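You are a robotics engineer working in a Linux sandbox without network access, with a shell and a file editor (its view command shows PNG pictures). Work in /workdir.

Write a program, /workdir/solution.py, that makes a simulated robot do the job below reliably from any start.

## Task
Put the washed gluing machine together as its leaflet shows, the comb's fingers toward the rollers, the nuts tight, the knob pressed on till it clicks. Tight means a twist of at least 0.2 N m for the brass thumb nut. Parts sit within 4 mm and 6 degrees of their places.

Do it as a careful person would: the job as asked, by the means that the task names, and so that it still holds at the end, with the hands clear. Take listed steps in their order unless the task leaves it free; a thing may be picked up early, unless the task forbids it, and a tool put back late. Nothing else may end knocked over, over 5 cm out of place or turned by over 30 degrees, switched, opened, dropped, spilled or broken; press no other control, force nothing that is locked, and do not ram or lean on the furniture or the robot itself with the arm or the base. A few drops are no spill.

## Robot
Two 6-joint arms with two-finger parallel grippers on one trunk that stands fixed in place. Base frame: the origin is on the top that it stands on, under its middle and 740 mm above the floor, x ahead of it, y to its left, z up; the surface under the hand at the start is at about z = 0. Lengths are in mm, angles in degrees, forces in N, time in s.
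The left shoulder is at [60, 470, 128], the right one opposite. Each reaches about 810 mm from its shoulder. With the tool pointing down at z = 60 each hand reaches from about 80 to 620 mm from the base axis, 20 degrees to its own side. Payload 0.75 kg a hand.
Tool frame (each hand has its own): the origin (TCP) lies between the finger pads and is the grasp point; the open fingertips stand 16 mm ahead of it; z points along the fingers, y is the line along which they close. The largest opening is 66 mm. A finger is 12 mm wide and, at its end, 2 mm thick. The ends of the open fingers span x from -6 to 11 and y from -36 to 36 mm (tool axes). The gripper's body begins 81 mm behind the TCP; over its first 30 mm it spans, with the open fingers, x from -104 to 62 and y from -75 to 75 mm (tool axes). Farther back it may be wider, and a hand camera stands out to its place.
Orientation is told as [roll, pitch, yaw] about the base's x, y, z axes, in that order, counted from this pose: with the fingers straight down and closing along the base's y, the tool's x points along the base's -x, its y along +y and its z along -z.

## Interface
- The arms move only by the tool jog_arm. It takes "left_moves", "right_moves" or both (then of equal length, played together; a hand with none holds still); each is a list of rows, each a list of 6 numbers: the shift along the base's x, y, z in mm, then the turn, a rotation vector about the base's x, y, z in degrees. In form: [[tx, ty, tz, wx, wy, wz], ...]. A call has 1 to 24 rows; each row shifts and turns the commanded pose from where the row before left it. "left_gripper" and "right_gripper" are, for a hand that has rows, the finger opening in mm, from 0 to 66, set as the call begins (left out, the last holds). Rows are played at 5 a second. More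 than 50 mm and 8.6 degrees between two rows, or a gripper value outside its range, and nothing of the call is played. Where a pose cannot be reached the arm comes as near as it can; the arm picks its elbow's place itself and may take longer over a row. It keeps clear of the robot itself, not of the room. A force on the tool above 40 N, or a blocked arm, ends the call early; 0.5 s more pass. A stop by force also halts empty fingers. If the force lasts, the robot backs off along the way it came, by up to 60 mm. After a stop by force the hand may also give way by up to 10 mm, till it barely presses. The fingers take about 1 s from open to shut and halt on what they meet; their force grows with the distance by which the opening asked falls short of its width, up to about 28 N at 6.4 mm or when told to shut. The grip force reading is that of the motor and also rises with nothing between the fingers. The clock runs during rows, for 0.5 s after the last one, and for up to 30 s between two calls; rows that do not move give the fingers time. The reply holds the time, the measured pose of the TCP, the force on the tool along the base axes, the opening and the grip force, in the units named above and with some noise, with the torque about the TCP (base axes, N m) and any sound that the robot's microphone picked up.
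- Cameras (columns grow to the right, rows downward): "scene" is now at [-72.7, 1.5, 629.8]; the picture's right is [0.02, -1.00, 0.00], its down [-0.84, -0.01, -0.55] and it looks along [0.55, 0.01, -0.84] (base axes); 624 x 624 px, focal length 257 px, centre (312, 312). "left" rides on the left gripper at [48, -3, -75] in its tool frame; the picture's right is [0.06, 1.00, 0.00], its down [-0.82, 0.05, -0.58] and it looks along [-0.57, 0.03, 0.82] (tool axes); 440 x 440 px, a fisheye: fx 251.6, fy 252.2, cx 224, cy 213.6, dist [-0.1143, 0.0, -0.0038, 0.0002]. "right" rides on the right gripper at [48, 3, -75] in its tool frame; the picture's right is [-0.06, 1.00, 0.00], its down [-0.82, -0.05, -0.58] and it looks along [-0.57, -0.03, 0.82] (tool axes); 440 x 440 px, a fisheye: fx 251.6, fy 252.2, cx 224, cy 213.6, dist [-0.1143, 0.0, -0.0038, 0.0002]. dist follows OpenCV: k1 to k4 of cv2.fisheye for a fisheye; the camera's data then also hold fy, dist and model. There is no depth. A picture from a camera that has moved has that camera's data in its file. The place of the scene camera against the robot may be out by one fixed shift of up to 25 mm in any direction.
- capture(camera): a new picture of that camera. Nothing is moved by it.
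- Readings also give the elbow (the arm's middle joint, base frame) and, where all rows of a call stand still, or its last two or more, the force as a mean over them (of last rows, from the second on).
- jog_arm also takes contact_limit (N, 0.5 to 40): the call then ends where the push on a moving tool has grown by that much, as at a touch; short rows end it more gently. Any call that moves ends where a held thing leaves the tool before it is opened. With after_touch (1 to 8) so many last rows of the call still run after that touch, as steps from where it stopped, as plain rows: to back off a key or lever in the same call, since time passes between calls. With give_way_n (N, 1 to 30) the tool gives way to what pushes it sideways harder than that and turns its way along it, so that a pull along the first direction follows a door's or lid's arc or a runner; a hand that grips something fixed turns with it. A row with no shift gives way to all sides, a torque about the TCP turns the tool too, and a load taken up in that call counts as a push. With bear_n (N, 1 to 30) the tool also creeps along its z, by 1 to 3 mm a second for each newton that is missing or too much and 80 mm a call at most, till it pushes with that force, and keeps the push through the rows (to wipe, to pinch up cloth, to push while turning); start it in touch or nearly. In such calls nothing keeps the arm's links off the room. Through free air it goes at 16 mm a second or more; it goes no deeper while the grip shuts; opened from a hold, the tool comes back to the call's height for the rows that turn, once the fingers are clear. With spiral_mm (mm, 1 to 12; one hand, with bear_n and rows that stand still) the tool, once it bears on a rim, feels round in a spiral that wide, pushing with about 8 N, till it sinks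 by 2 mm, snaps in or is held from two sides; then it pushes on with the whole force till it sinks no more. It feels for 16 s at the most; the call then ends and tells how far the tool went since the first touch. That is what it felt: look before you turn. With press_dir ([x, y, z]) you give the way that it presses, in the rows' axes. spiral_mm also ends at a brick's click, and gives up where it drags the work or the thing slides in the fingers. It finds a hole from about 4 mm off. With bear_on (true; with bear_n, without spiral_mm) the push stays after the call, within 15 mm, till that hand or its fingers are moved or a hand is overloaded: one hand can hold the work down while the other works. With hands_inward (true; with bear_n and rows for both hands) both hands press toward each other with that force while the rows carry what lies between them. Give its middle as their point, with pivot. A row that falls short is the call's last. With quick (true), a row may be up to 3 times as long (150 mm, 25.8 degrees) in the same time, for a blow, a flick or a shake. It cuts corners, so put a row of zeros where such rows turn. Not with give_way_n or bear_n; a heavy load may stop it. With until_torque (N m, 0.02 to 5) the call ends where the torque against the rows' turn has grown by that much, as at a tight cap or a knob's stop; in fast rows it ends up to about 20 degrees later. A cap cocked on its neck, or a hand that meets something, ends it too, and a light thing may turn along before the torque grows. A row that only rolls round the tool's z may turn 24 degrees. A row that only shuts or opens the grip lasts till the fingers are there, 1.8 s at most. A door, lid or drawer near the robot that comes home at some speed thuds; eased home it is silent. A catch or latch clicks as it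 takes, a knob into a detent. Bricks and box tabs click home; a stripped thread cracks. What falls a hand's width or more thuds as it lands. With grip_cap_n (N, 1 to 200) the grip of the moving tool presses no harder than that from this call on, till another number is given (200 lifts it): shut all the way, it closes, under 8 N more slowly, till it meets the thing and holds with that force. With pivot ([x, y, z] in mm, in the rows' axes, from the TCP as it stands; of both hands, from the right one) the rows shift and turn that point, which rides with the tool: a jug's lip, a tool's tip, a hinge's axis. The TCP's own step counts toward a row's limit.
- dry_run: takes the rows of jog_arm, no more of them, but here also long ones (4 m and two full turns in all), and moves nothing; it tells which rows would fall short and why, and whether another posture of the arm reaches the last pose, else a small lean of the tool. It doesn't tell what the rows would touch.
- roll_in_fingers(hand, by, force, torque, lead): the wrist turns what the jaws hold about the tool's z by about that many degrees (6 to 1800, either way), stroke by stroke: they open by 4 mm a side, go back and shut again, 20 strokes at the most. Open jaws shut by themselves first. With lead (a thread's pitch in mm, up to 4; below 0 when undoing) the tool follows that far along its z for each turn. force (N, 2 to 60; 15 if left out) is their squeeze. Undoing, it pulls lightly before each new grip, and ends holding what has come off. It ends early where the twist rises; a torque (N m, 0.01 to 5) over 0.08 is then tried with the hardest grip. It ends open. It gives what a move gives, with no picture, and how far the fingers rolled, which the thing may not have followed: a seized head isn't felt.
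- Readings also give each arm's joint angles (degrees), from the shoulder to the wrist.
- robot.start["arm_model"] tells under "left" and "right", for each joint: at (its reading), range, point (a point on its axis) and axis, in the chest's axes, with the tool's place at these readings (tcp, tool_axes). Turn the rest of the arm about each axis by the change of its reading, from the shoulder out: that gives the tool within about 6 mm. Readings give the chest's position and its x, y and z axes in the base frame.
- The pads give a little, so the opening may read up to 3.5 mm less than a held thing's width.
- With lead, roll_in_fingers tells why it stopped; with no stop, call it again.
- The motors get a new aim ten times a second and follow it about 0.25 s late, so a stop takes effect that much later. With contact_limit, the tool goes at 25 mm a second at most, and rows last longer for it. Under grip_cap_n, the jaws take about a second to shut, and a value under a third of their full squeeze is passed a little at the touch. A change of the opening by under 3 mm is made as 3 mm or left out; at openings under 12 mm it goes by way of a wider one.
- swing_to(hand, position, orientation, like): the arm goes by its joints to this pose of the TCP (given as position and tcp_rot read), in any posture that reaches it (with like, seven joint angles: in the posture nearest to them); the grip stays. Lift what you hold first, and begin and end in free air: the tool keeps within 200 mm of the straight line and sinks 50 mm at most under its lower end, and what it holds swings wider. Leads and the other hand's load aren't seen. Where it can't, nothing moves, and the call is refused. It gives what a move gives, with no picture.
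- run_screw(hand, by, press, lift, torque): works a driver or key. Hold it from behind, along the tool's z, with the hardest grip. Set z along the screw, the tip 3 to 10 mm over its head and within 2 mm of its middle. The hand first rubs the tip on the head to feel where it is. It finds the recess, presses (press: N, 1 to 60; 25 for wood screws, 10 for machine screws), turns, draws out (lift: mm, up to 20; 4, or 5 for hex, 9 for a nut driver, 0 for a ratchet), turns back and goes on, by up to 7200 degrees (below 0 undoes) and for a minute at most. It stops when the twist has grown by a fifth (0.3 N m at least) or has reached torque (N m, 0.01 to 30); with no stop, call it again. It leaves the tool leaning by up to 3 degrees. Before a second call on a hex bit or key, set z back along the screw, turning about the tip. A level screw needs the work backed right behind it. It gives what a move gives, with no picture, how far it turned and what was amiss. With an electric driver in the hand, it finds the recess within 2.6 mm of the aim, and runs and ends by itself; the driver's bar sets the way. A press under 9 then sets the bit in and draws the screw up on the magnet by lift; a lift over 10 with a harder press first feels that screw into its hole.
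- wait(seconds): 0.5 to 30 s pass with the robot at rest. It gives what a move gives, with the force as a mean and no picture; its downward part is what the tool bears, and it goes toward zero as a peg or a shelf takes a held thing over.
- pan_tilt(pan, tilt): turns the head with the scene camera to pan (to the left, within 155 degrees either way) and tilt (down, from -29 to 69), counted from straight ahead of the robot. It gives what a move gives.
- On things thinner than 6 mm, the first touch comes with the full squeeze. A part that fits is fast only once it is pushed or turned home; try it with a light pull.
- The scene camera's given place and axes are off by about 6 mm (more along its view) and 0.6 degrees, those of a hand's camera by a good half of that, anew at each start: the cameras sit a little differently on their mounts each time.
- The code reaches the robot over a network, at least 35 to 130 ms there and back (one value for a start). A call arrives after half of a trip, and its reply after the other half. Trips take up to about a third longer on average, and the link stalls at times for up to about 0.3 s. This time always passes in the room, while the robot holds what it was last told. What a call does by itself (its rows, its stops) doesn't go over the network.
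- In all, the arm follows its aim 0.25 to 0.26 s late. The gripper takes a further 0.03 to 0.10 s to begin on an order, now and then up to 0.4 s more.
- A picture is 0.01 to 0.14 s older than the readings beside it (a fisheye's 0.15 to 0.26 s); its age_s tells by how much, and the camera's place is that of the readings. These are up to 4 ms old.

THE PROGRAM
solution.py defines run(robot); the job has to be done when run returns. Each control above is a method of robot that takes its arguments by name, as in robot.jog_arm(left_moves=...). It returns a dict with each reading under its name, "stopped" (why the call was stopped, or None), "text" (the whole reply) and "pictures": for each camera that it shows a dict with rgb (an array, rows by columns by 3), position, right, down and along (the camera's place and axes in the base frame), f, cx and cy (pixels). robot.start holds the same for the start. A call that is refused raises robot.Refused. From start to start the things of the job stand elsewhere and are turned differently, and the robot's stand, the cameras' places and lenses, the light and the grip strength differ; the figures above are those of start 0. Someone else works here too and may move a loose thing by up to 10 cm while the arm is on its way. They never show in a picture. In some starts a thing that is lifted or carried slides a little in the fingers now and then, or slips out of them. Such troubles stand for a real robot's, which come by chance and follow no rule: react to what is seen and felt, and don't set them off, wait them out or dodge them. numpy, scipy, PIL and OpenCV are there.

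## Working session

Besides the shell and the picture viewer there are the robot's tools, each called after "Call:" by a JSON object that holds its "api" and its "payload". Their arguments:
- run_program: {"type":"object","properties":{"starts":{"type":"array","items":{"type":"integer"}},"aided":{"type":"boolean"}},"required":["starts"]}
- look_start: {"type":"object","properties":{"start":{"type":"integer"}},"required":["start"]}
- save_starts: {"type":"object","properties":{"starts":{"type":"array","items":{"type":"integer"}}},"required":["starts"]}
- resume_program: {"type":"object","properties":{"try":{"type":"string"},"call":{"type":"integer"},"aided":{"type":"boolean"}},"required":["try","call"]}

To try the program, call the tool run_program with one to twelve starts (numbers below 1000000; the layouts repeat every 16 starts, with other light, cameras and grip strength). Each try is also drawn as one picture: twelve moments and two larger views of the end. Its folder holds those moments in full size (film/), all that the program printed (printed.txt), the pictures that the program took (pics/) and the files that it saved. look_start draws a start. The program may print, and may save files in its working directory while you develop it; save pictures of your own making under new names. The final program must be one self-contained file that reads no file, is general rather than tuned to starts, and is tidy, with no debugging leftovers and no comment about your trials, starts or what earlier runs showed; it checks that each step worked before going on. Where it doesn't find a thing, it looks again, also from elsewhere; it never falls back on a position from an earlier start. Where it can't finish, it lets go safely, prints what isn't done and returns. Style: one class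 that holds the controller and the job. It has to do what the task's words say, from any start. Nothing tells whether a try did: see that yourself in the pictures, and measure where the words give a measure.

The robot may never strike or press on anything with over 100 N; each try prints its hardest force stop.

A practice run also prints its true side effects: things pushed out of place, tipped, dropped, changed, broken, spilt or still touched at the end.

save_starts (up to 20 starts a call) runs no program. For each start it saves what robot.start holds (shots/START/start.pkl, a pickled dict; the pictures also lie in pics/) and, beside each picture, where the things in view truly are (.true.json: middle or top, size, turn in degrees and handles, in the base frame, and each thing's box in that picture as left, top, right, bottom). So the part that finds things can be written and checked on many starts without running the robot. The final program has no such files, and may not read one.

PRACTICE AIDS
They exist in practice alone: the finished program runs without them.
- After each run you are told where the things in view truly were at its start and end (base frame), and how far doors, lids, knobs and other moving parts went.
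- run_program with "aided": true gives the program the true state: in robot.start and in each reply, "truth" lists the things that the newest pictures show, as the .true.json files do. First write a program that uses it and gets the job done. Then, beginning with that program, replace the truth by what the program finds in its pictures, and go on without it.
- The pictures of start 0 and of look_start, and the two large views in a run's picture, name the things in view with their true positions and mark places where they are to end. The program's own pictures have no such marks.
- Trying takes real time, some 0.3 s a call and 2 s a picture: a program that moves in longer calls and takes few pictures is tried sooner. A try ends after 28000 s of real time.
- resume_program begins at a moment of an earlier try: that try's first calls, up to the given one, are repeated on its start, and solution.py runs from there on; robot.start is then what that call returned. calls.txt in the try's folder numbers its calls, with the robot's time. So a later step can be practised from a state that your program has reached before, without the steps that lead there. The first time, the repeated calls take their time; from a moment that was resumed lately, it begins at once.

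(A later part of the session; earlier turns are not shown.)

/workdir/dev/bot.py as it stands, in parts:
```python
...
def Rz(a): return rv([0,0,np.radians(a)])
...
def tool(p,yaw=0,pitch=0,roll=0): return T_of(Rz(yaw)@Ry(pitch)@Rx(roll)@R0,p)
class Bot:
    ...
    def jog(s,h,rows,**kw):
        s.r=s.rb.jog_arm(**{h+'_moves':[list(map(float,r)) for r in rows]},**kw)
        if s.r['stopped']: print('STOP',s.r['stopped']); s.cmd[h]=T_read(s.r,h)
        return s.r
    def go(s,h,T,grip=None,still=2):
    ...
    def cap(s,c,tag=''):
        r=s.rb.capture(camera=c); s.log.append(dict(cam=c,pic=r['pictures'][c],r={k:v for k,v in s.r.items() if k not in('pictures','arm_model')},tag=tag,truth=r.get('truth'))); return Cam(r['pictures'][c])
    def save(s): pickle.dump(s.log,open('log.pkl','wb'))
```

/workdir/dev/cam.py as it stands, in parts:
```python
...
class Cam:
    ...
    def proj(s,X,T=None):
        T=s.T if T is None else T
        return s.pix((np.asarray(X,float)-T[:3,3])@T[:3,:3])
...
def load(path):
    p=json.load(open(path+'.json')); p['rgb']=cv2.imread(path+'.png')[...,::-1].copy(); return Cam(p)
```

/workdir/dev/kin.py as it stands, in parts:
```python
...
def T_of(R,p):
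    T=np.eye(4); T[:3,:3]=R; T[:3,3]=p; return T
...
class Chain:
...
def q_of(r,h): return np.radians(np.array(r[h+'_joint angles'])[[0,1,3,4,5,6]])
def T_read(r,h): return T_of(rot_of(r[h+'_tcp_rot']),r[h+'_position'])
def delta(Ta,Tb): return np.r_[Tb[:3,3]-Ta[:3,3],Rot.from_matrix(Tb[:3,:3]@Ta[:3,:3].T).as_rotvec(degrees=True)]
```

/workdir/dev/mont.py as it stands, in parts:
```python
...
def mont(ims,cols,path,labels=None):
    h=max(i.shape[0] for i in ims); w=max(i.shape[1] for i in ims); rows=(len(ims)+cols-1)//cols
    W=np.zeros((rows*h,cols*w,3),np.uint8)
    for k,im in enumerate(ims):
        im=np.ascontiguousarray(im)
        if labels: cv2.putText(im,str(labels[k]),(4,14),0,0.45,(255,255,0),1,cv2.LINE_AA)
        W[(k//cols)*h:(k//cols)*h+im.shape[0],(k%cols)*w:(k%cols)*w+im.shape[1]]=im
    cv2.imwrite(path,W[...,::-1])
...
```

View /workdir/start0/pics/000_scene.png

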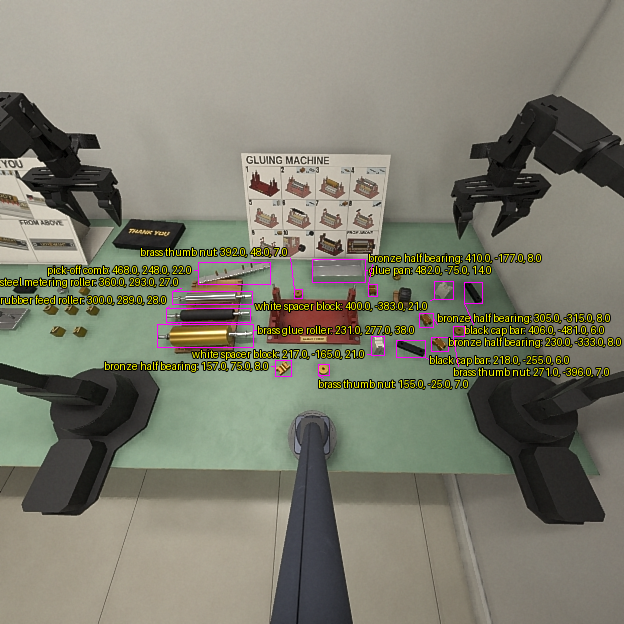

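```bash
cd /workdir; ls runs/002_start0 runs/002_start0/pics runs/005_start4 | head -80; ls shots/4 shots/4/pics; cat shots/4/pics/*scene.true.json | head -60; cat dev/mont.py; cat dev/fit_parts2.py
```

```text
runs/002_start0:
calls.txt
film
film.png
log.pkl
pics
printed.txt
solution.py

runs/002_start0/pics:
000_left.json
000_left.png
000_right.json
000_right.png
000_scene.json
000_scene.png
003_right.json
003_right.png
007_right.json
007_right.png
009_right.json
009_right.png
012_right.json
012_right.png
014_right.json
014_right.png
016_right.json
016_right.png
018_right.json
018_right.png
021_right.json
021_right.png
023_right.json
023_right.png
025_right.json
025_right.png
027_right.json
027_right.png
030_right.json
030_right.png
032_right.json
032_right.png
034_right.json
034_right.png
039_right.json
039_right.png
040_scene.json
040_scene.png

runs/005_start4:
calls.txt
film
film.png
log.pkl
pics
printed.txt
solution.py
shots/4:
pics
start.pkl

shots/4/pics:
000_left.json
000_left.png
000_left.true.json
000_right.json
000_right.png
000_right.true.json
000_scene.json
000_scene.png
000_scene.true.json
{"time_s": 0.0, "things": [{"name": "glue pan", "centre": [451.0, -44.0, 14.0], "size": [160.0, 68.0, 28.0], "yaw": 95.0, "tilt": 0, "foot_top_z": [0.0, 28.0], "box": [279, 270, 338, 303]}, {"name": "bronze half bearing", "centre": [167.0, -90.0, 8.0], "size": [19.0, 32.0, 16.0], "yaw": -143.0, "tilt": 0, "foot_top_z": [0.0, 16.0], "box": [333, 369, 349, 385]}, {"name": "white spacer block", "centre": [312.0, -285.0, 21.0], "size": [19.0, 32.0, 42.0], "yaw": 158.0, "tilt": 0, "foot_top_z": [0.0, 42.0], "box": [396, 306, 413, 323]}, {"name": "bronze half bearing", "centre": [119.0, -324.0, 8.0], "size": [19.0, 32.0, 16.0], "yaw": -130.0, "tilt": 180, "foot_top_z": [0.0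, 16.0], "box": [438, 376, 453, 393]}, {"name": "black cap bar", "centre": [445.0, -175.0, 6.0], "size": [18.0, 70.0, 12.0], "yaw": -67.0, "tilt": 0, "foot_top_z": [0.0, 12.0], "box": [343, 275, 362, 294]}, {"name": "bronze half bearing", "centre": [164.0, -226.0, 8.0], "size": [19.0, 32.0, 16.0], "yaw": -60.0, "tilt": 0, "foot_top_z": [0.0, 16.0], "box": [390, 363, 407, 380]}, {"name": "white spacer block", "centre": [254.0, -517.0, 21.0], "size": [19.0, 32.0, 42.0], "yaw": -1.0, "tilt": 0, "foot_top_z": [0.0, 42.0], "box": [487, 315, 510, 331]}, {"name": "bronze half bearing", "centre": [278.0, -350.0, 8.0], "size": [19.0, 32.0, 16.0], "yaw": -125.0, "tilt": 180, "foot_top_z": [0.0, 16.0], "box": [425, 318, 437, 333]}, {"name": "black cap bar", "centre": [476.0, -349.0, 6.0], "size": [18.0, 70.0, 12.0], "yaw": 105.0, "tilt": 0, "foot_top_z": [0.0, 12.0], "box": [397, 262, 416, 281]}, {"name": "brass glue roller", "centre": [159.0, 262.0, 38.0], "size": [52.0, 52.0, 240.0], "yaw": 178.0, "tilt": 90, "foot_top_z": [11.0, 65.0], "box": [125, 381, 239, 411]}, {"name": "rubber feed roller", "centre": [228.0, 267.0, 28.0], "size": [32.0, 32.0, 224.0], "yaw": 178.0, "tilt": 90, "foot_top_z": [11.0, 45.0], "box": [137, 358, 235, 377]}, {"name": "steel metering roller", "centre": [288.0, 264.0, 27.0], "size": [30.0, 30.0, 224.0], "yaw": 178.0, "tilt": 90, "foot_top_z": [11.0, 43.0], "box": [144, 337, 237, 354]}, {"name": "pick-off comb", "centre": [498.0, 275.0, 11.0], "size": [222.0, 31.0, 22.0], "yaw": 89.0, "tilt": 0, "foot_top_z": [0.0, 22.0], "box": [159, 277, 238, 291]}, {"name": "brass thumb nut", "centre": [378.0, -384.0, 7.0], "size": [26.0, 26.0, 13.0], "yaw": -1.0, "tilt": 0, "foot_top_z": [0.0, 13.0], "box": [424, 290, 434, 299]}, {"name": "brass thumb nut", "centre":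 [208.0, -543.0, 7.0], "size": [26.0, 26.0, 13.0], "yaw": -2.0, "tilt": 0, "foot_top_z": [0.0, 13.0], "box": [508, 335, 521, 346]}, {"name": "brass thumb nut", "centre": [333.0, -384.0, 7.0], "size": [26.0, 26.0, 13.0], "yaw": -77.0, "tilt": 0, "foot_top_z": [0.0, 13.0], "box": [430, 303, 441, 312]}]}import sys,pickle,numpy as np,cv2
def mont(ims,cols,path,labels=None):
    h=max(i.shape[0] for i in ims); w=max(i.shape[1] for i in ims); rows=(len(ims)+cols-1)//cols
    W=np.zeros((rows*h,cols*w,3),np.uint8)
    for k,im in enumerate(ims):
        im=np.ascontiguousarray(im)
        if labels: cv2.putText(im,str(labels[k]),(4,14),0,0.45,(255,255,0),1,cv2.LINE_AA)
        W[(k//cols)*h:(k//cols)*h+im.shape[0],(k%cols)*w:(k%cols)*w+im.shape[1]]=im
    cv2.imwrite(path,W[...,::-1])
if __name__=='__main__':
    L=pickle.load(open(sys.argv[1],'rb')); idx=eval(sys.argv[2]); sc=float(sys.argv[3]); cols=int(sys.argv[4])
    ims=[cv2.resize(L[i]['pic']['rgb'],(int(440*sc),)*2,interpolation=cv2.INTER_CUBIC if sc>1 else cv2.INTER_AREA) for i in idx]
    mont(ims,cols,'/tmp/a.png',[f"{i} {L[i]['cam'][0]} {L[i]['tag']}" for i in idx])
import pickle,sys
from ba import *
from bot import Rz,Rx
from mont import mont
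np.set_printoptions(precision=2,suppress=True,linewidth=170,floatmode='fixed')
def pose(x,y,z,yaw,flip=0): return T_of(Rz(yaw)@Rx(flip),[x,y,z])
def run(name,make,P,keys,L,sets,sig,crop=None,reach=25,yaws=(0,-4,4),others=None,sc=2.5):
    V=[]; sh=make(P); ims=[]
    for idx,F in sets:
        for i in idx:
            c=Cam(L[i]['pic']); c.T=L[i].get('C',c.T); v=dict(cam=c,img=prep(c.rgb),free=free_mask(c.rgb),i=i,sig=sig); best=None
            if name=='knob': v['free']=np.ones((440,440),bool); v['free'][170:]=v['free'][170:]&(np.abs(np.arange(440)-228)<75)
            for dy in yaws:
              for dz in (-6,0,6):
                X=coarse(c,v['img'],v['free'],sh,inv(c.T)@T_of(np.eye(3),[0,0,dz])@F@T_of(Rz(dy),[0,0,0]),reach); X,s,n,_=fit(c,v['img'],v['free'],sh,X,v['sig'],reach=(8,6,4,2.5))
                if best is None or s>best[1]: best=X,s
            v['X']=best[0]; V.append(v)
    if keys: P=adjust(make,P,V,keys.split(),rounds=8,verbose=False)
    sh=make(P)
    for k,v in enumerate(V):
        print(name,v['i'],round(v.get('score',0),2),delta(np.eye(4),v['cam'].T@v['X']))
        im=draw(v['cam'],[(sh,v['X'])],v['free'],sc)
        if crop:
            u=v['cam'].pix(app(v['X'],np.array(crop,float))); im=np.pad(im,((200,200),(200,200),(0,0))); x,y=(u*sc).astype(int).clip(0,int(440*sc)); im=im[y:y+400,x:x+400]
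        else: im=im[int(60*sc):int(300*sc)]
        ims.append(im)
    return ims,P,V
def knob(P,like=None):
    globals().update(P); return Shape(rods=[(1,0,0,-W,W,R)],holes=[(1,0,0,0,W,r)],step=1,like=like)
def cradle(P,like=None):
    globals().update(P); return Shape([(-A,A,-W,W,0,h),(-A,-a,-W,W,h,H),(a,A,-W,W,h,H)],step=1,like=like)
def roller(P,like=None):
    globals().update(P)
    return Shape(rods=[(1,0,0,-B,B2,R),(1,0,0,-E,E2,r),(1,0,0,-c2,-c1,rc),(1,0,0,c3,c4,rc)]+([(1,0,0,-d2,-d1,rc)] if 'd1' in P else []),step=1,like=like)
def comb(P,like=None):
    globals().update(P)
    return Shape([(-t,t,-E,E,-11,11)]+[(-w,w,s*c1,s*c2,-11,11) for s in (1,-1)]+[(t,fl,s*y-ft,s*y+ft,f0,f1) for s in (1,-1) for y in (ya,yb)],step=1,like=like)
if __name__=='__main__':
    L4=pickle.load(open('views4.pkl','rb')); L0=pickle.load(open('../runs/006_start0/log.pkl','rb')); a=sys.argv[1]
    if a=='knob':
        A=np.zeros((3,3));b=np.zeros(3)
        for i,X,Y in ((46,148,157),(49,185,200),(50,132,172),(53,100,248),(47,158,145),(51,143,175)):
            c=Cam(L4[i]['pic']); C=L4[i]['C']; d=C[:3,:3]@c.dirs([370-X/1.4,240-Y/1.4]); M=np.eye(3)-np.outer(d,d); A+=M; b+=M@C[:3,3]
        p=np.linalg.solve(A,b); print(p)
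        ims,_,_=run('knob',knob,dict(W=16,R=22,r=5),'W r',L4,[([46,47,48,49,50,51,52,53],pose(*p,-10))],(3,3,3,.01,.01,.1),(0,0,0),12,(0,-10,10)); mont(ims,4,'/tmp/a.png')
    if a=='comb':
        F=T_of(Rz(23)@rv([0,-np.pi/2,0])@Rz(3),[468,248,12])
        ims,_,_=run('comb',comb,dict(t=2.5,E=111,w=6,c1=91,c2=94,fl=25,ft=1,f0=-4,f1=3,ya=28,yb=52),'t w c1 c2 fl ft f0 f1 ya yb',L0,[([4,5,7,8,9,10,11,14],F)],(4,4,4,.05,.05,.05),None,sc=2); mont(ims,2,'/tmp/a.png')
    if a=='rollers':
        ims=[]
        for n,P,F,idx,cr in (('steel',dict(B=70,B2=70,R=15,E=112,E2=112,r=4,c1=90,c2=94,c3=90,c4=94,rc=7),pose(360,293,27,3),[1,18,19,22,23,3],(0,-95,0)),
                        ('rubber',dict(B=70,B2=70,R=16,E=112,E2=112,r=5,c1=86,c2=90,c3=86,c4=90,rc=7.5),pose(300,289,28,3),[0,1,19,22,23,26,3],(0,-95,0)),
                        ('brass',dict(B=70,B2=70,R=26,E=128,E2=112,r=5,c1=86,c2=90,c3=86,c4=90,rc=7.5,d1=111,d2=114),pose(231,285,38,3),[0,26,27,32,33,30],(0,-95,0))):
            im,_,_=run(n,roller,P,' '.join(k for k in P if k not in('E','E2')),L0,[(idx,F)],(4,4,4,.03,.001,.05),cr,yaws=(0,),sc=3); ims+=im[:3]
        mont(ims,5,'/tmp/a.png')
```

```bash
cd /workdir/dev; python -c "
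import pickle,cv2,numpy as np
L=pickle.load(open('../runs/002_start0/log.pkl','rb'))
print(len(L)); 
for i,l in enumerate(L): print(i,l['cam'],l['tag'],l['r']['right_position'],l['r']['right_tcp_rot'])
"; python mont.py ../runs/005_start4/log.pkl "[1,7,13,46,49,53]" 1.2 3
```

```text
16Traceback (most recent call last):
  File "<string>", line 5, in <module>
    for i,l in enumerate(L): print(i,l['cam'],l['tag'],l['r']['right_position'],l['r']['right_tcp_rot'])
                                     ~^^^^^^^
KeyError: 'cam'
```

View /tmp/a.png

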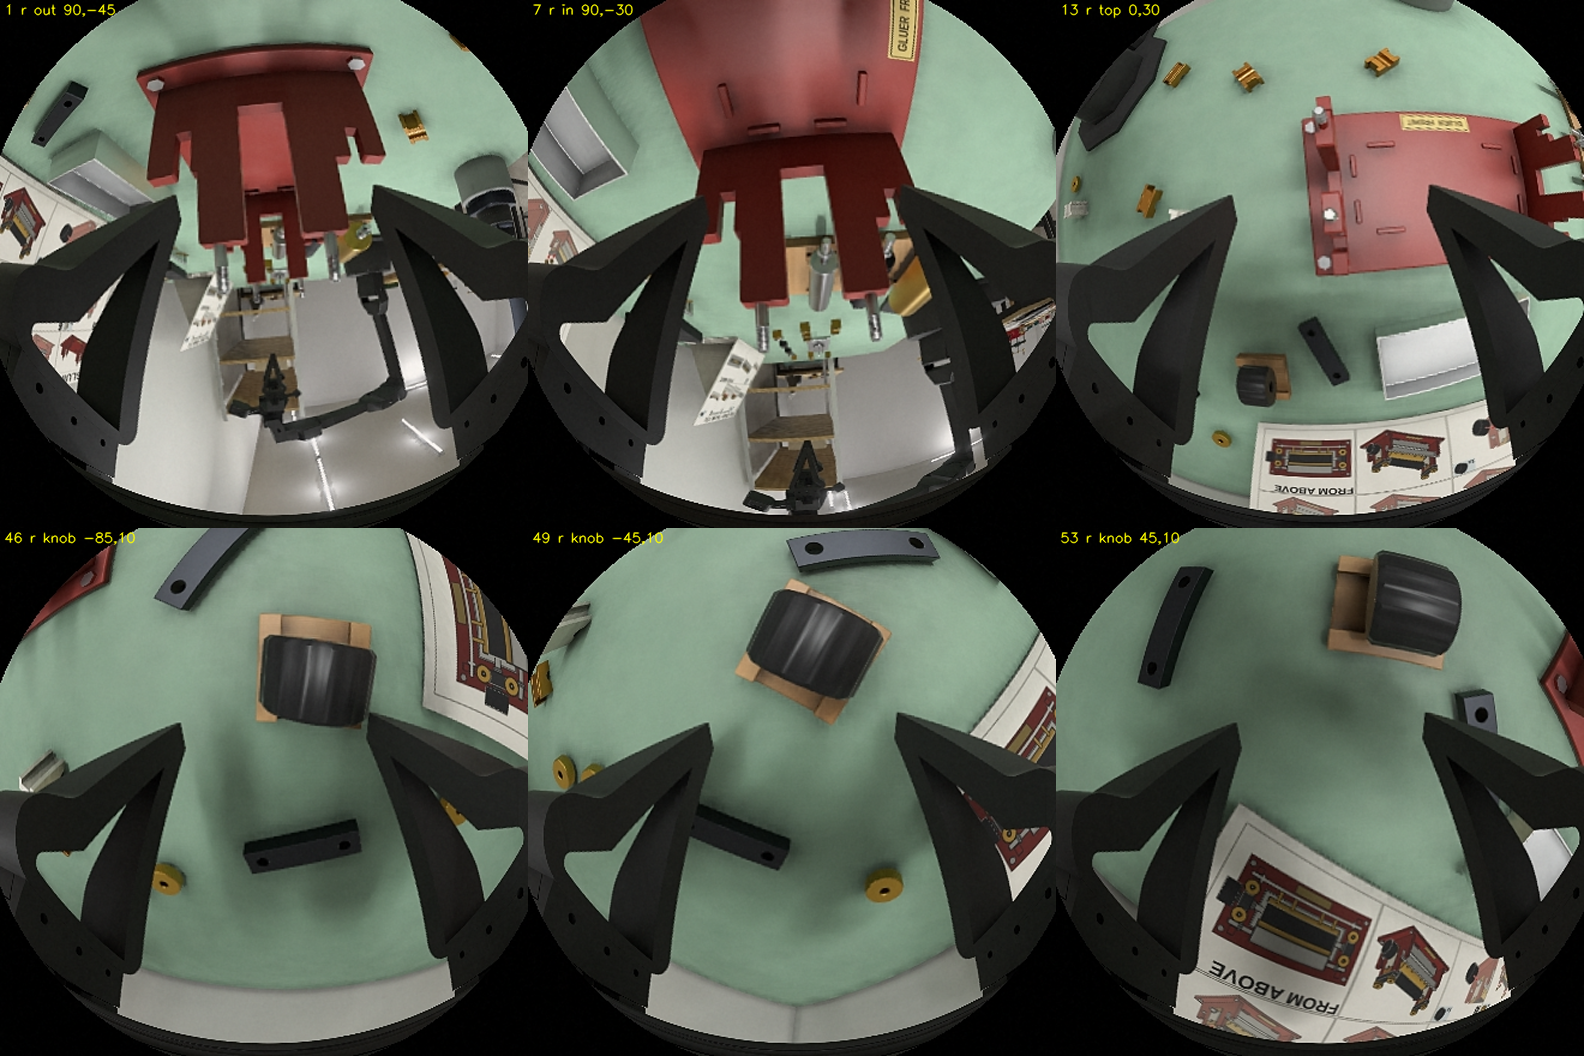

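```bash
cd /workdir/dev; python -c "
import pickle,cv2,numpy as np
from cam import *
from mont import mont
ims=[]
for s in range(16):
    c=load(f'../shots/{s}/pics/000_scene')
    xs=np.arange(600,20,-2.0); ys=np.arange(500,-620,-2.0)
    X,Y=np.meshgrid(xs,ys,indexing='ij'); P=np.stack([X,Y,0*X+10],-1)
    uv=c.proj(P).astype(np.float32)
    ims.append(cv2.remap(c.rgb,uv[...,0],uv[...,1],cv2.INTER_CUBIC))
mont(ims,3,'/tmp/b.png',list(range(16)))
"; cat ../runs/002_start0/solution.py | head -60
```

```text
import os, sys, time, pickle
import numpy as np
from scipy.spatial.transform import Rotation as Rot
R0=np.diag([-1.,1,-1])
def rot_of(rpy): return Rot.from_euler('xyz',rpy,degrees=True).as_matrix()@R0
def run(robot):
    print(os.getcwd(), os.listdir('.'), os.path.exists('/workdir/dev'), os.cpu_count(), sys.version)
    print([a for a in dir(robot) if not a.startswith('_')])
    last=[robot.start]
    log=[]
    def pose(h):
        r=last[0]; return np.array(r[h+'_position']), rot_of(r[h+'_tcp_rot'])
    def goto(h,p,rpy,n=2):
        for k in range(n):
            p0,Ra=pose(h); d=np.array(p)-p0; w=Rot.from_matrix(rot_of(rpy)@Ra.T).as_rotvec(degrees=True)
            m=int(max(np.linalg.norm(d)/30,np.linalg.norm(w)/7,0))+1
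            rows=[list(np.r_[d,w]/m)]*m+[[0]*6]*2
            for i in range(0,len(rows),24):
                t=time.time()
                last[0]=robot.jog_arm(**{h+'_moves':rows[i:i+24]})
                print('jog',round(time.time()-t,2),last[0]['time_s'],last[0]['stopped'],last[0][h+'_position'],last[0][h+'_tcp_rot'],last[0][h+'_contact_force'],list(last[0].get('pictures',{})))
    def cap(c):
        t=time.time(); r=robot.capture(camera=c); print('cap',round(time.time()-t,2),r.get('time_s'),list(r.keys())); log.append(r); return r
    print(robot.start.get('truth'))
    goto('right',[400,-150,260],[0,-30,0]); print(last[0]['text']); r=cap('right'); print(r['text']); print(r.get('truth'))
    goto('right',[470,-20,200],[0,-35,0]); cap('right')
    for z in (215,140,70):
        for y in (-160,-60,40,140):
            goto('right',[500+(z-70)*0.2,y,z+10],[0,-30,0],1); cap('right')
    goto('right',[420,0,260],[0,0,0],1)
    goto('right',[330,-10,220],[0,0,0]); cap('right'); cap('scene')
    pickle.dump(log,open('log.pkl','wb'))
```

View /tmp/b.png

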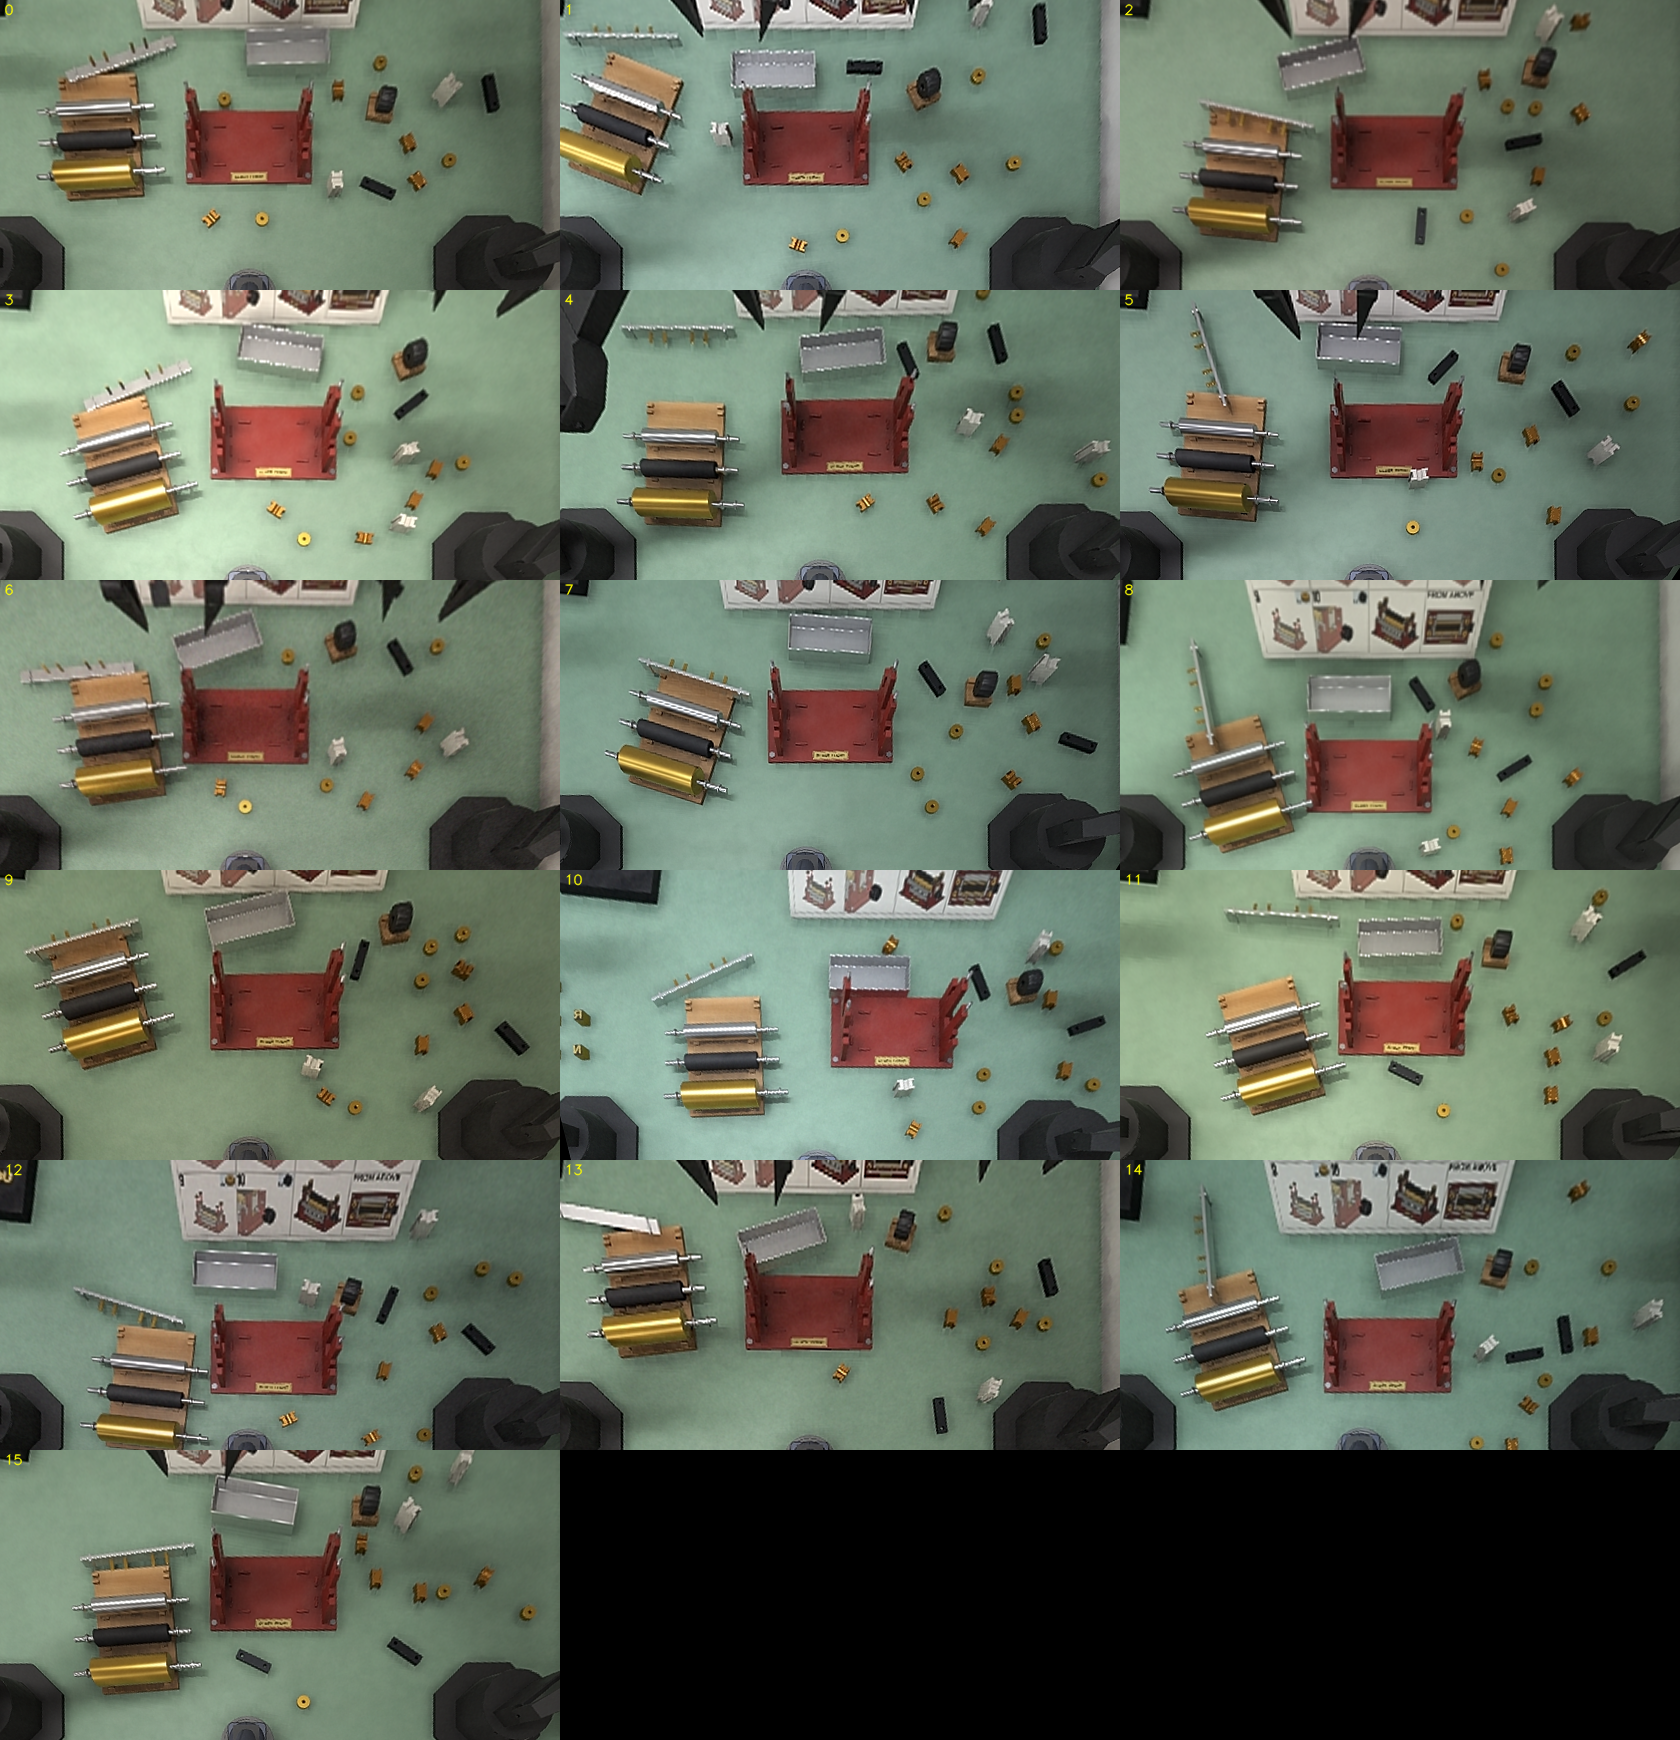

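```bash
cd /workdir; cat runs/003_start4/solution.py; head -c 5000 runs/003_start4/printed.txt; python - <<'E'
import pickle
s=pickle.load(open('shots/4/start.pkl','rb'))
print(s['arm_model']['right'])
E
```

```text
import os, sys, time, pickle
sys.path.insert(0,'/workdir/dev')
from kin import *
def run(robot):
    s=robot.start
    ch={h:Chain(s['arm_model'][h],np.array([0,0,128.])) for h in ('left','right')}
    cmd={h:T_read(s,h) for h in ch}; qc={h:q_of(s,h) for h in ch}
    log=[]
    def send(Ts,n=None,still=2):
        ds={h:delta(cmd[h],T) for h,T in Ts.items()}
        m=n or max(int(max(np.linalg.norm(d[:3])/30,np.linalg.norm(d[3:])/7,0))+1 for d in ds.values())
        r=robot.jog_arm(**{h+'_moves':[list(d/m)]*m+[[0]*6]*still for h,d in ds.items()})
        for h,T in Ts.items():
            cmd[h]=T; qc[h],ok=ch[h].ik(T,qc[h])
        log.append(dict(r=r,qc=dict(qc),cmd=dict(cmd)))
    for pr,pl in (([330,-130,220],[330,130,220]),([250,-330,200],[420,400,200])):
        send({'right':T_of(R0,pr),'left':T_of(R0,pl)})
        for j in range(6):
            for d in (3,-0.5,-0.5,-0.5,-0.5,-1,-3,0.3,0.3,0.4,2):
                Ts={}
                for h in ch:
                    q=qc[h].copy(); q[j]+=np.radians(d*(0.6 if j<3 else 1)); Ts[h]=ch[h].fk(q)
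                send(Ts,still=1)
        for k in range(3):
            r=robot.wait(seconds=2); log.append(dict(r=r,qc=dict(qc),cmd=dict(cmd)))
    pickle.dump(log,open('log.pkl','wb'))
{'at': [38.11, -2.43, 0.0, 84.91, 0.05, 98.8, 37.63], 'range': [[-175.0, 175.0], [-104.0, 70.0], [0.0, 0.0], [2.0, 178.0], [-175.0, 175.0], [-105.0, 126.0], [-175.0, 175.0]], 'point': [[60.0, -470.0, -48.0], [60.0, -470.0, 0.0], [60.0, -470.0, 0.0], [96.8, -441.1, 302.3], [252.8, -318.8, 328.5], [330.8, -257.6, 341.6], [328.9, -259.0, 236.9]], 'axis': [[0.0, 0.0, 1.0], [-0.6172, 0.7868, 0.0], [0.0, 0.0, 0.0], [-0.6172, 0.7868, 0.0], [0.7801, 0.6118, 0.1309], [-0.6172, 0.7868, 0.0009], [-0.0181, -0.0131, -0.9998]], 'slides': [False, False, False, False, False, False, False], 'tcp': [327.3, -260.2, 141.9], 'tool_axes': [[-0.9998, -0.0076, 0.0174], [-0.0079, 0.9999, -0.013], [-0.0173, -0.0131, -0.9998]]}
```

```bash
cd /workdir/dev; python - <<'E'
import pickle
from kin import *
np.set_printoptions(precision=2,suppress=True,linewidth=170,floatmode='fixed')
for s in (4,13):
    L=pickle.load(open(f'../runs/003_start{s}/log.pkl','rb'))
    for h in ('right','left'):
        for j in range(6):
            seg=L[j*11:j*11+12]
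            print(s,h[0],j,'cmd',np.array([np.degrees(l['qc'][h][j]-seg[0]['qc'][h][j]) for l in seg]) if h=='right' and s==4 else '')
            print('   err',np.array([np.degrees(l['qc'][h][j]-q_of(l['r'],h)[j]) for l in seg]))
    print([np.degrees(q_of(l['r'],'right')) for l in L[66:70]])
print(L[5]['r']['text'])
E
```

```text
4 r 0 cmd [ 0.00  1.80  1.50  1.20  0.90  0.60  0.00 -1.80 -1.62 -1.44 -1.20  0.00]
   err [-0.16 -0.06 -0.36 -0.46 -0.46 -0.36 -0.46 -0.36 -0.18  0.00  0.24  0.04]
4 r 1 cmd [ 0.00  1.80  1.50  1.20  0.90  0.60 -0.00 -1.80 -1.62 -1.44 -1.20 -0.00]
   err [ 0.20  0.20 -0.10 -0.40 -0.70 -1.00 -1.10 -1.30 -1.02 -0.84 -0.60  0.40]
4 r 2 cmd [ 0.00  1.80  1.50  1.20  0.90  0.60  0.00 -1.80 -1.62 -1.44 -1.20  0.00]
   err [-0.36  0.44  0.14 -0.16 -0.46 -0.76 -0.56 -0.36 -0.18  0.00 -0.06  0.14]
4 r 3 cmd [ 0.00  3.00  2.50  2.00  1.50  1.00 -0.00 -3.00 -2.70 -2.40 -2.00 -0.00]
   err [0.34 0.64 0.24 0.24 0.24 0.24 0.04 0.24 0.44 0.74 0.54 0.44]
4 r 4 cmd [ 0.00  3.00  2.50  2.00  1.50  1.00  0.00 -3.00 -2.70 -2.40 -2.00  0.00]
   err [ 0.49  0.29  0.19 -0.01 -0.11 -0.11 -0.01 -0.01  0.29  0.59  0.29  0.29]
4 r 5 cmd [ 0.00  3.00  2.50  2.00  1.50  1.00  0.00 -3.00 -2.70 -2.40 -2.00  0.00]
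   err [-0.10  0.00 -0.50 -0.50 -0.40 -0.50 -0.50 -0.50 -0.20  0.10  0.20  0.20]
4 l 0 cmd 
   err [0.04 0.44 0.14 0.04 0.14 0.14 0.04 0.14 0.32 0.50 0.44 0.34]
4 l 1 cmd 
   err [ 0.01  1.01  0.71  0.41  0.11 -0.19 -0.19 -0.49 -0.31 -0.13  0.11  1.21]
4 l 2 cmd 
   err [-0.49  0.21 -0.19 -0.49 -0.79 -0.79 -0.89 -0.79 -0.61 -0.43 -0.19  0.01]
4 l 3 cmd 
   err [-0.17  0.13 -0.37 -0.57 -0.47 -0.57 -0.07 -0.27 -0.17  0.03  0.03  0.03]
4 l 4 cmd 
   err [ 0.01  0.01 -0.29 -0.29 -0.19 -0.19 -0.19 -0.09  0.21  0.21  0.31  0.51]
4 l 5 cmd 
   err [ 0.10  0.30 -0.10 -0.60 -0.30 -0.10 -0.50 -0.10  0.30  0.40  0.60  0.60]
[array([51.60, 15.10, 72.00, -0.30, 93.20, 51.30]), array([51.60, 15.10, 72.00, -0.30, 93.20, 51.30]), array([51.60, 15.10, 72.00, -0.30, 93.20, 51.30]), array([51.60, 15.10, 72.00, -0.30, 93.20, 51.30])]
13 r 0 cmd 
   err [ 0.15  0.25 -0.05 -0.35 -0.35 -0.45 -0.45 -0.15  0.03  0.21  0.25  0.15]
13 r 1 cmd 
   err [ 0.40  0.40  0.10 -0.20 -0.50 -0.70 -0.90 -0.90 -0.72 -0.54 -0.30  0.60]
13 r 2 cmd 
   err [-0.76 -0.26 -0.56 -0.56 -0.86 -1.06 -0.76 -0.76 -0.58 -0.40 -0.66 -0.56]
13 r 3 cmd 
   err [ 0.14  0.14  0.04 -0.06 -0.06 -0.16 -0.06 -0.16  0.14  0.34  0.24  0.34]
13 r 4 cmd 
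   err [ 0.10  0.40 -0.00 -0.10 -0.00 -0.10 -0.00  0.20  0.60  0.60  0.80  0.50]
13 r 5 cmd 
   err [-0.20  0.50  0.00 -0.30 -0.80 -0.50 -0.50 -0.30  0.10  0.40  0.20  0.50]
13 l 0 cmd 
   err [-0.16  0.34  0.04 -0.26 -0.26 -0.36 -0.26 -0.06  0.12  0.30  0.54  0.34]
13 l 1 cmd 
   err [-0.41  0.89  0.59  0.29 -0.01 -0.31 -0.61 -0.51 -0.33 -0.15  0.09  0.59]
13 l 2 cmd 
   err [ 0.04  0.24 -0.16 -0.46 -0.16 -0.46 -0.26 -0.76 -0.58 -0.40 -0.26  0.54]
13 l 3 cmd 
   err [-0.27 -0.07 -0.47 -0.57 -0.27 -0.37 -0.27 -0.27  0.03  0.13 -0.27  0.13]
13 l 4 cmd 
   err [-0.10  0.10 -0.20 -0.40 -0.50 -0.30 -0.60 -0.60 -0.20 -0.00  0.20  0.30]
13 l 5 cmd 
   err [ 0.10  0.40  0.20 -0.20 -0.00 -0.50 -0.30 -0.50 -0.20  0.10  0.50  0.60]
[array([51.50, 14.70, 72.50,  0.10, 92.80, 51.00]), array([51.50, 14.70, 72.50,  0.10, 92.80, 51.00]), array([51.50, 14.70, 72.50,  0.10, 92.80, 51.00]), array([51.50, 14.70, 72.50,  0.10, 92.80, 51.00])]
time_s: 6.9
left_position: [323.0, 125.8, 217.3]
left_tcp_rot: [0.4, 0.6, -1.1]
left_contact_force: [1.1, -1.2, -0.8]
left_moment: [-0.04, -0.01, 0.03]
left_finger_gap: 66.1
left_grasp_force: 0.0
left_joint angles: [52.5, 15.3, 0.0, 71.8, 0.2, 93.7, 51.4]
left_elbow: [142.9, 362.0, 402.0]
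right_position: [322.5, -127.9, 217.1]
right_tcp_rot: [-0.4, 0.1, 1.1]
right_contact_force: [-2.4, -2.5, -1.9]
right_moment: [0.03, 0.0, 0.0]
right_finger_gap: 66.1
right_grasp_force: 0.1
right_joint angles: [52.6, 14.5, 0.0, 72.9, -0.1, 92.9, 51.5]
right_elbow: [141.2, -364.1, 403.1]
left joints allow a turn about the tool's z of: [220.0, -120.0]
right joints allow a turn about the tool's z of: [120.0, -220.0]
chest position: [-0.1, -0.0, 128.1]
chest axes: [[1.0, 0.0, 0.0], [0.0, 1.0, 0.0], [0.0, 0.0, 1.0]]
head pan, tilt: [-1.2, 60.6]
```

```bash
cd /workdir; cat > solution.py <<'E'
import sys, pickle
sys.path.insert(0,'/workdir/dev')
from bot import *
def run(robot):
    s=robot.start
    ch={h:Chain(s['arm_model'][h],np.array([0,0,128.])) for h in ('left','right')}
    cmd={h:T_read(s,h) for h in ch}; qc={h:q_of(s,h) for h in ch}; q=dict(qc); log=[]
    def send(paths,tag):
        kw={}
        for h,qs in paths.items():
            Ts=[cmd[h]]+[ch[h].fk(x) for x in qs]; kw[h+'_moves']=[list(delta(a,b)) for a,b in zip(Ts,Ts[1:])]; cmd[h]=Ts[-1]; qc[h]=qs[-1]
        r=robot.jog_arm(**kw)
        if r['stopped']: print(r['stopped'])
        for h in ch: q[h]=ch[h].ik(T_read(r,h),q_of(r,h))[0]
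        log.append(dict(tag=tag,qc=dict(qc),q=dict(q),T={h:T_read(r,h) for h in ch},t=r['time_s'],f={h:r[h+'_contact_force'] for h in ch}))
    def line(goal,n,tag,still=1): send({h:[qc[h]+(goal[h]-qc[h])*min(i/n,1) for i in range(1,n+1+still)] for h in ch},tag)
    rng=np.random.default_rng(1)
    q0={h:ch[h].ik(tool([300,y,220]),qc[h])[0] for h,y in (('left',170),('right',-170))}
    line(q0,14,'go')
    for j in (3,4,0):
        for st in (0.1,-0.1,0.05):
            for k in range(14):
                line({h:qc[h]+np.radians(st)*np.eye(6)[j] for h in ch},1,f'step {j} {st}',0)
    for k in range(10):
        g={h:q0[h]+np.radians(rng.normal(0,2,6)) for h in ch}
        line(g,3,'plain')
        A=np.radians([.35,.7,.35,.25,.3,.5])
        amps=[2.0,-1.8,1.6,-1.4,1.3,-1.2,1.1,-1.0,.9,-.8,.6,-.4,0]
        send({h:[g[h]+a*A*1.3 for a in amps] for h in ch},'dither')
    pickle.dump(log,open('log.pkl','wb'))
E
```

```text
(no output)
```

Call:
{"api": "run_program", "payload": {"starts": [3,6]}}

```text
start 3: the program ran to its end; ended at 154 s after 147 calls; force stops 0; side effects: none; picture: runs/007_start3/film.png
truly, at the start (base frame, mm): 
truly, at the end (base frame, mm):

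start 6: the program ran to its end; ended at 145 s after 147 calls; force stops 0; side effects: none; picture: runs/007_start6/film.png
truly, at the start (base frame, mm): 
truly, at the end (base frame, mm):
```

```bash
cd /workdir/dev; python - <<'E'
import pickle
from kin import *
np.set_printoptions(precision=2,suppress=True,linewidth=190,floatmode='fixed')
for s in (3,6):
    L=pickle.load(open(f'../runs/007_start{s}/log.pkl','rb'))
    for h in ('right','left'):
        k=1
        for j in (3,4,0):
            for st in range(3):
                print(s,h[0],L[k]['tag'].ljust(12),np.array([np.degrees(L[i]['q'][h][j]-L[i-1]['q'][h][j]) for i in range(k,k+14)])); k+=14
        for tag in ('plain','dither'):
            E=np.array([np.degrees(l['qc'][h]-l['q'][h]) for l in L if l['tag']==tag]); print(tag,E.mean(0),E.std(0))
E
```

```text
3 r step 3 0.1   [-0.00  0.01 -0.00  0.42  0.00  0.03  0.00 -0.00  0.37  0.00  0.00 -0.00  0.00  0.78]
3 r step 3 -0.1  [-0.02  0.00 -0.50  0.00  0.08  0.00  0.00 -0.47 -0.14  0.00  0.00 -0.16 -0.00 -0.00]
3 r step 3 0.05  [ 0.00  0.00  0.00  0.00  0.00  0.00 -0.00  0.00 -0.02  0.00  0.06  0.00  0.00  0.00]
3 r step 4 0.1   [0.00 0.00 0.00 0.38 0.15 0.45 0.00 0.00 0.00 0.00 0.36 0.00 0.00 0.00]
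3 r step 4 -0.1  [-0.00  0.00  0.07  0.08  0.00 -0.61 -0.08  0.00  0.00  0.00  0.00 -0.52  0.00  0.00]
3 r step 4 0.05  [ 0.00  0.00  0.00  0.00  0.00  0.00 -0.05  0.00  0.54  0.00 -0.00  0.09  0.00  0.00]
3 r step 0 0.1   [ 0.00  0.00  0.06  0.01  0.12  0.03 -0.04  0.19  0.20 -0.02  0.17  0.01  0.12  0.04]
3 r step 0 -0.1  [ 0.00 -0.00  0.00  0.02  0.00  0.00  0.05 -0.14 -0.24  0.00 -0.20  0.00 -0.31  0.06]
3 r step 0 0.05  [ 0.00  0.00  0.00  0.00  0.00  0.00  0.00  0.02  0.00  0.00  0.12  0.00  0.15 -0.01]
plain [-0.05 -0.06 -0.54  0.14  0.15  0.01] [0.25 0.49 0.48 0.12 0.28 0.29]
dither [ 0.05  0.02 -0.65  0.23  0.31 -0.00] [0.13 0.15 0.20 0.04 0.15 0.13]
3 l step 3 0.1   [-0.07  0.00  0.00  0.49 -0.08  0.00  0.09  0.00  0.00  0.48  0.00  0.00  0.00  0.00]
3 l step 3 -0.1  [ 0.00  0.00  0.00  0.00 -0.08  0.00  0.00 -0.00 -0.26 -0.06  0.00 -0.35 -0.00 -0.02]
3 l step 3 0.05  [0.00 0.00 0.00 0.00 0.00 0.00 0.00 0.00 0.00 0.14 0.00 0.00 0.00 0.00]
3 l step 4 0.1   [ 0.00  0.54 -0.19  0.00  0.22  0.00  0.13  0.00  0.38  0.00  0.00  0.02  0.29  0.00]
3 l step 4 -0.1  [-0.08  0.15  0.00  0.00 -0.16  0.00  0.02 -0.46 -0.08 -0.07  0.06 -0.18  0.10  0.02]
3 l step 4 0.05  [ 0.00 -0.14  0.00  0.00 -0.00 -0.16  0.00  0.00  0.00  0.00  0.47 -0.01  0.01  0.00]
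3 l step 0 0.1   [ 0.05 -0.05  0.00  0.09  0.18  0.01  0.20 -0.02  0.22  0.09  0.07  0.26  0.05  0.09]
3 l step 0 -0.1  [ 0.09 -0.01 -0.01  0.00 -0.02 -0.12 -0.01  0.03  0.00 -0.26 -0.35 -0.05 -0.02 -0.05]
3 l step 0 0.05  [-0.04  0.00  0.05  0.00 -0.01  0.01 -0.03  0.00  0.00  0.03 -0.04  0.00  0.00  0.00]
plain [-0.35 -0.57 -0.26  0.62  0.05 -0.35] [0.40 0.44 0.53 0.13 0.19 0.15]
dither [-0.32 -0.39 -0.29  0.66  0.04 -0.34] [0.15 0.20 0.25 0.10 0.11 0.13]
6 r step 3 0.1   [-0.06  0.56 -0.14  0.00 -0.00  0.42 -0.00  0.00  0.00  0.00  0.00  0.50 -0.00 -0.00]
6 r step 3 -0.1  [ 0.00  0.00  0.00  0.00 -0.06  0.00  0.00 -0.44  0.00 -0.00  0.00  0.00 -0.44  0.00]
6 r step 3 0.05  [-0.06  0.00  0.00  0.00  0.00  0.00  0.00  0.00  0.00  0.00  0.00  0.50 -0.00  0.00]
6 r step 4 0.1   [ 0.00 -0.00  0.37  0.11  0.00  0.00  0.00  0.21  0.00  0.00 -0.01  0.30  0.00 -0.00]
6 r step 4 -0.1  [ 0.00  0.00  0.00  0.00 -0.01 -0.11  0.00 -0.03 -0.22  0.00  0.00  0.00  0.01 -0.59]
6 r step 4 0.05  [ 0.00  0.00  0.00  0.43 -0.00 -0.08  0.00  0.00  0.09  0.00  0.00  0.00  0.00  0.41]
6 r step 0 0.1   [-0.01  0.00  0.07  0.21  0.00  0.09  0.13  0.00  0.14  0.14  0.05  0.17  0.00  0.11]
6 r step 0 -0.1  [ 0.00 -0.00  0.02  0.00  0.00 -0.00 -0.04 -0.13 -0.14 -0.14 -0.11 -0.11 -0.00 -0.13]
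6 r step 0 0.05  [ 0.00  0.00  0.00  0.00 -0.07 -0.01  0.00  0.03  0.00  0.06  0.00  0.15  0.00  0.00]
plain [-0.07 -0.08 -0.36  0.09  0.01  0.14] [0.35 0.53 0.51 0.14 0.20 0.29]
dither [-0.02 -0.08 -0.36  0.17  0.16  0.05] [0.07 0.09 0.22 0.08 0.17 0.13]
6 l step 3 0.1   [ 0.00  0.14  0.00  0.00 -0.02  0.31  0.06  0.09  0.09  0.00  0.00  0.00  0.53  0.00]
6 l step 3 -0.1  [ 0.00  0.00 -0.05 -0.00  0.00 -0.00 -0.36 -0.06  0.00  0.00 -0.36 -0.00  0.00 -0.00]
6 l step 3 0.05  [-0.00  0.00  0.00  0.00  0.00  0.00  0.00  0.00 -0.00  0.00  0.06  0.00  0.00  0.00]
6 l step 4 0.1   [ 0.00  0.03  0.35  0.00  0.00  0.00 -0.00  0.51 -0.00  0.00  0.14  0.00  0.34  0.08]
6 l step 4 -0.1  [ 0.00  0.00  0.00 -0.39 -0.08  0.00  0.00  0.00 -0.33  0.00  0.00  0.00 -0.17  0.00]
6 l step 4 0.05  [ 0.00  0.00 -0.08  0.00  0.00  0.00 -0.09  0.09  0.00  0.00  0.24 -0.00  0.00  0.00]
6 l step 0 0.1   [-0.01  0.01  0.00  0.05  0.11  0.00  0.05  0.25  0.17  0.16  0.04  0.00  0.05  0.00]
6 l step 0 -0.1  [-0.00 -0.00  0.00  0.00 -0.02  0.04 -0.06 -0.11 -0.13 -0.10 -0.10 -0.08 -0.03 -0.10]
6 l step 0 0.05  [ 0.02  0.00  0.00  0.00 -0.00  0.00  0.00 -0.04 -0.00  0.02  0.00  0.00 -0.00  0.04]
plain [ 0.00  0.27 -0.22 -0.16 -0.04  0.06] [0.28 0.58 0.41 0.14 0.19 0.31]
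dither [-0.02  0.27 -0.29 -0.16 -0.10  0.01] [0.07 0.08 0.13 0.05 0.23 0.16]
```

```bash
cd /workdir
cat > solution.py <<'E'
import sys, pickle
sys.path.insert(0,'/workdir/dev')
from bot import *
def run(robot):
    b=Bot(robot)
    for h,y in (('right',-400),('left',420)):
        b.go(h,tool([330,y,200],0,15))
        for g in (66,54,42,30,20,10,0):
            b.jog(h,[np.zeros(6)]*6,**{h+'_gripper':g}); b.cap(h,f'gap {g}')
    b.go('right',tool([330,-110,260],90,-25),grip=40)
    b.go('left',tool([300,130,300],-90,-62),grip=66)
    for a in (0,45,90,135,180,-45,-90):
        T=tool([300,-60,260],75,-20)@T_of(Rz(a),[0,0,0])
        if a==-45: b.go('right',tool([300,-60,260],75,-20))
        if b.go('right',T): b.cap('left',f'body {a}')
    b.save()
E
```

```text
(no output)
```

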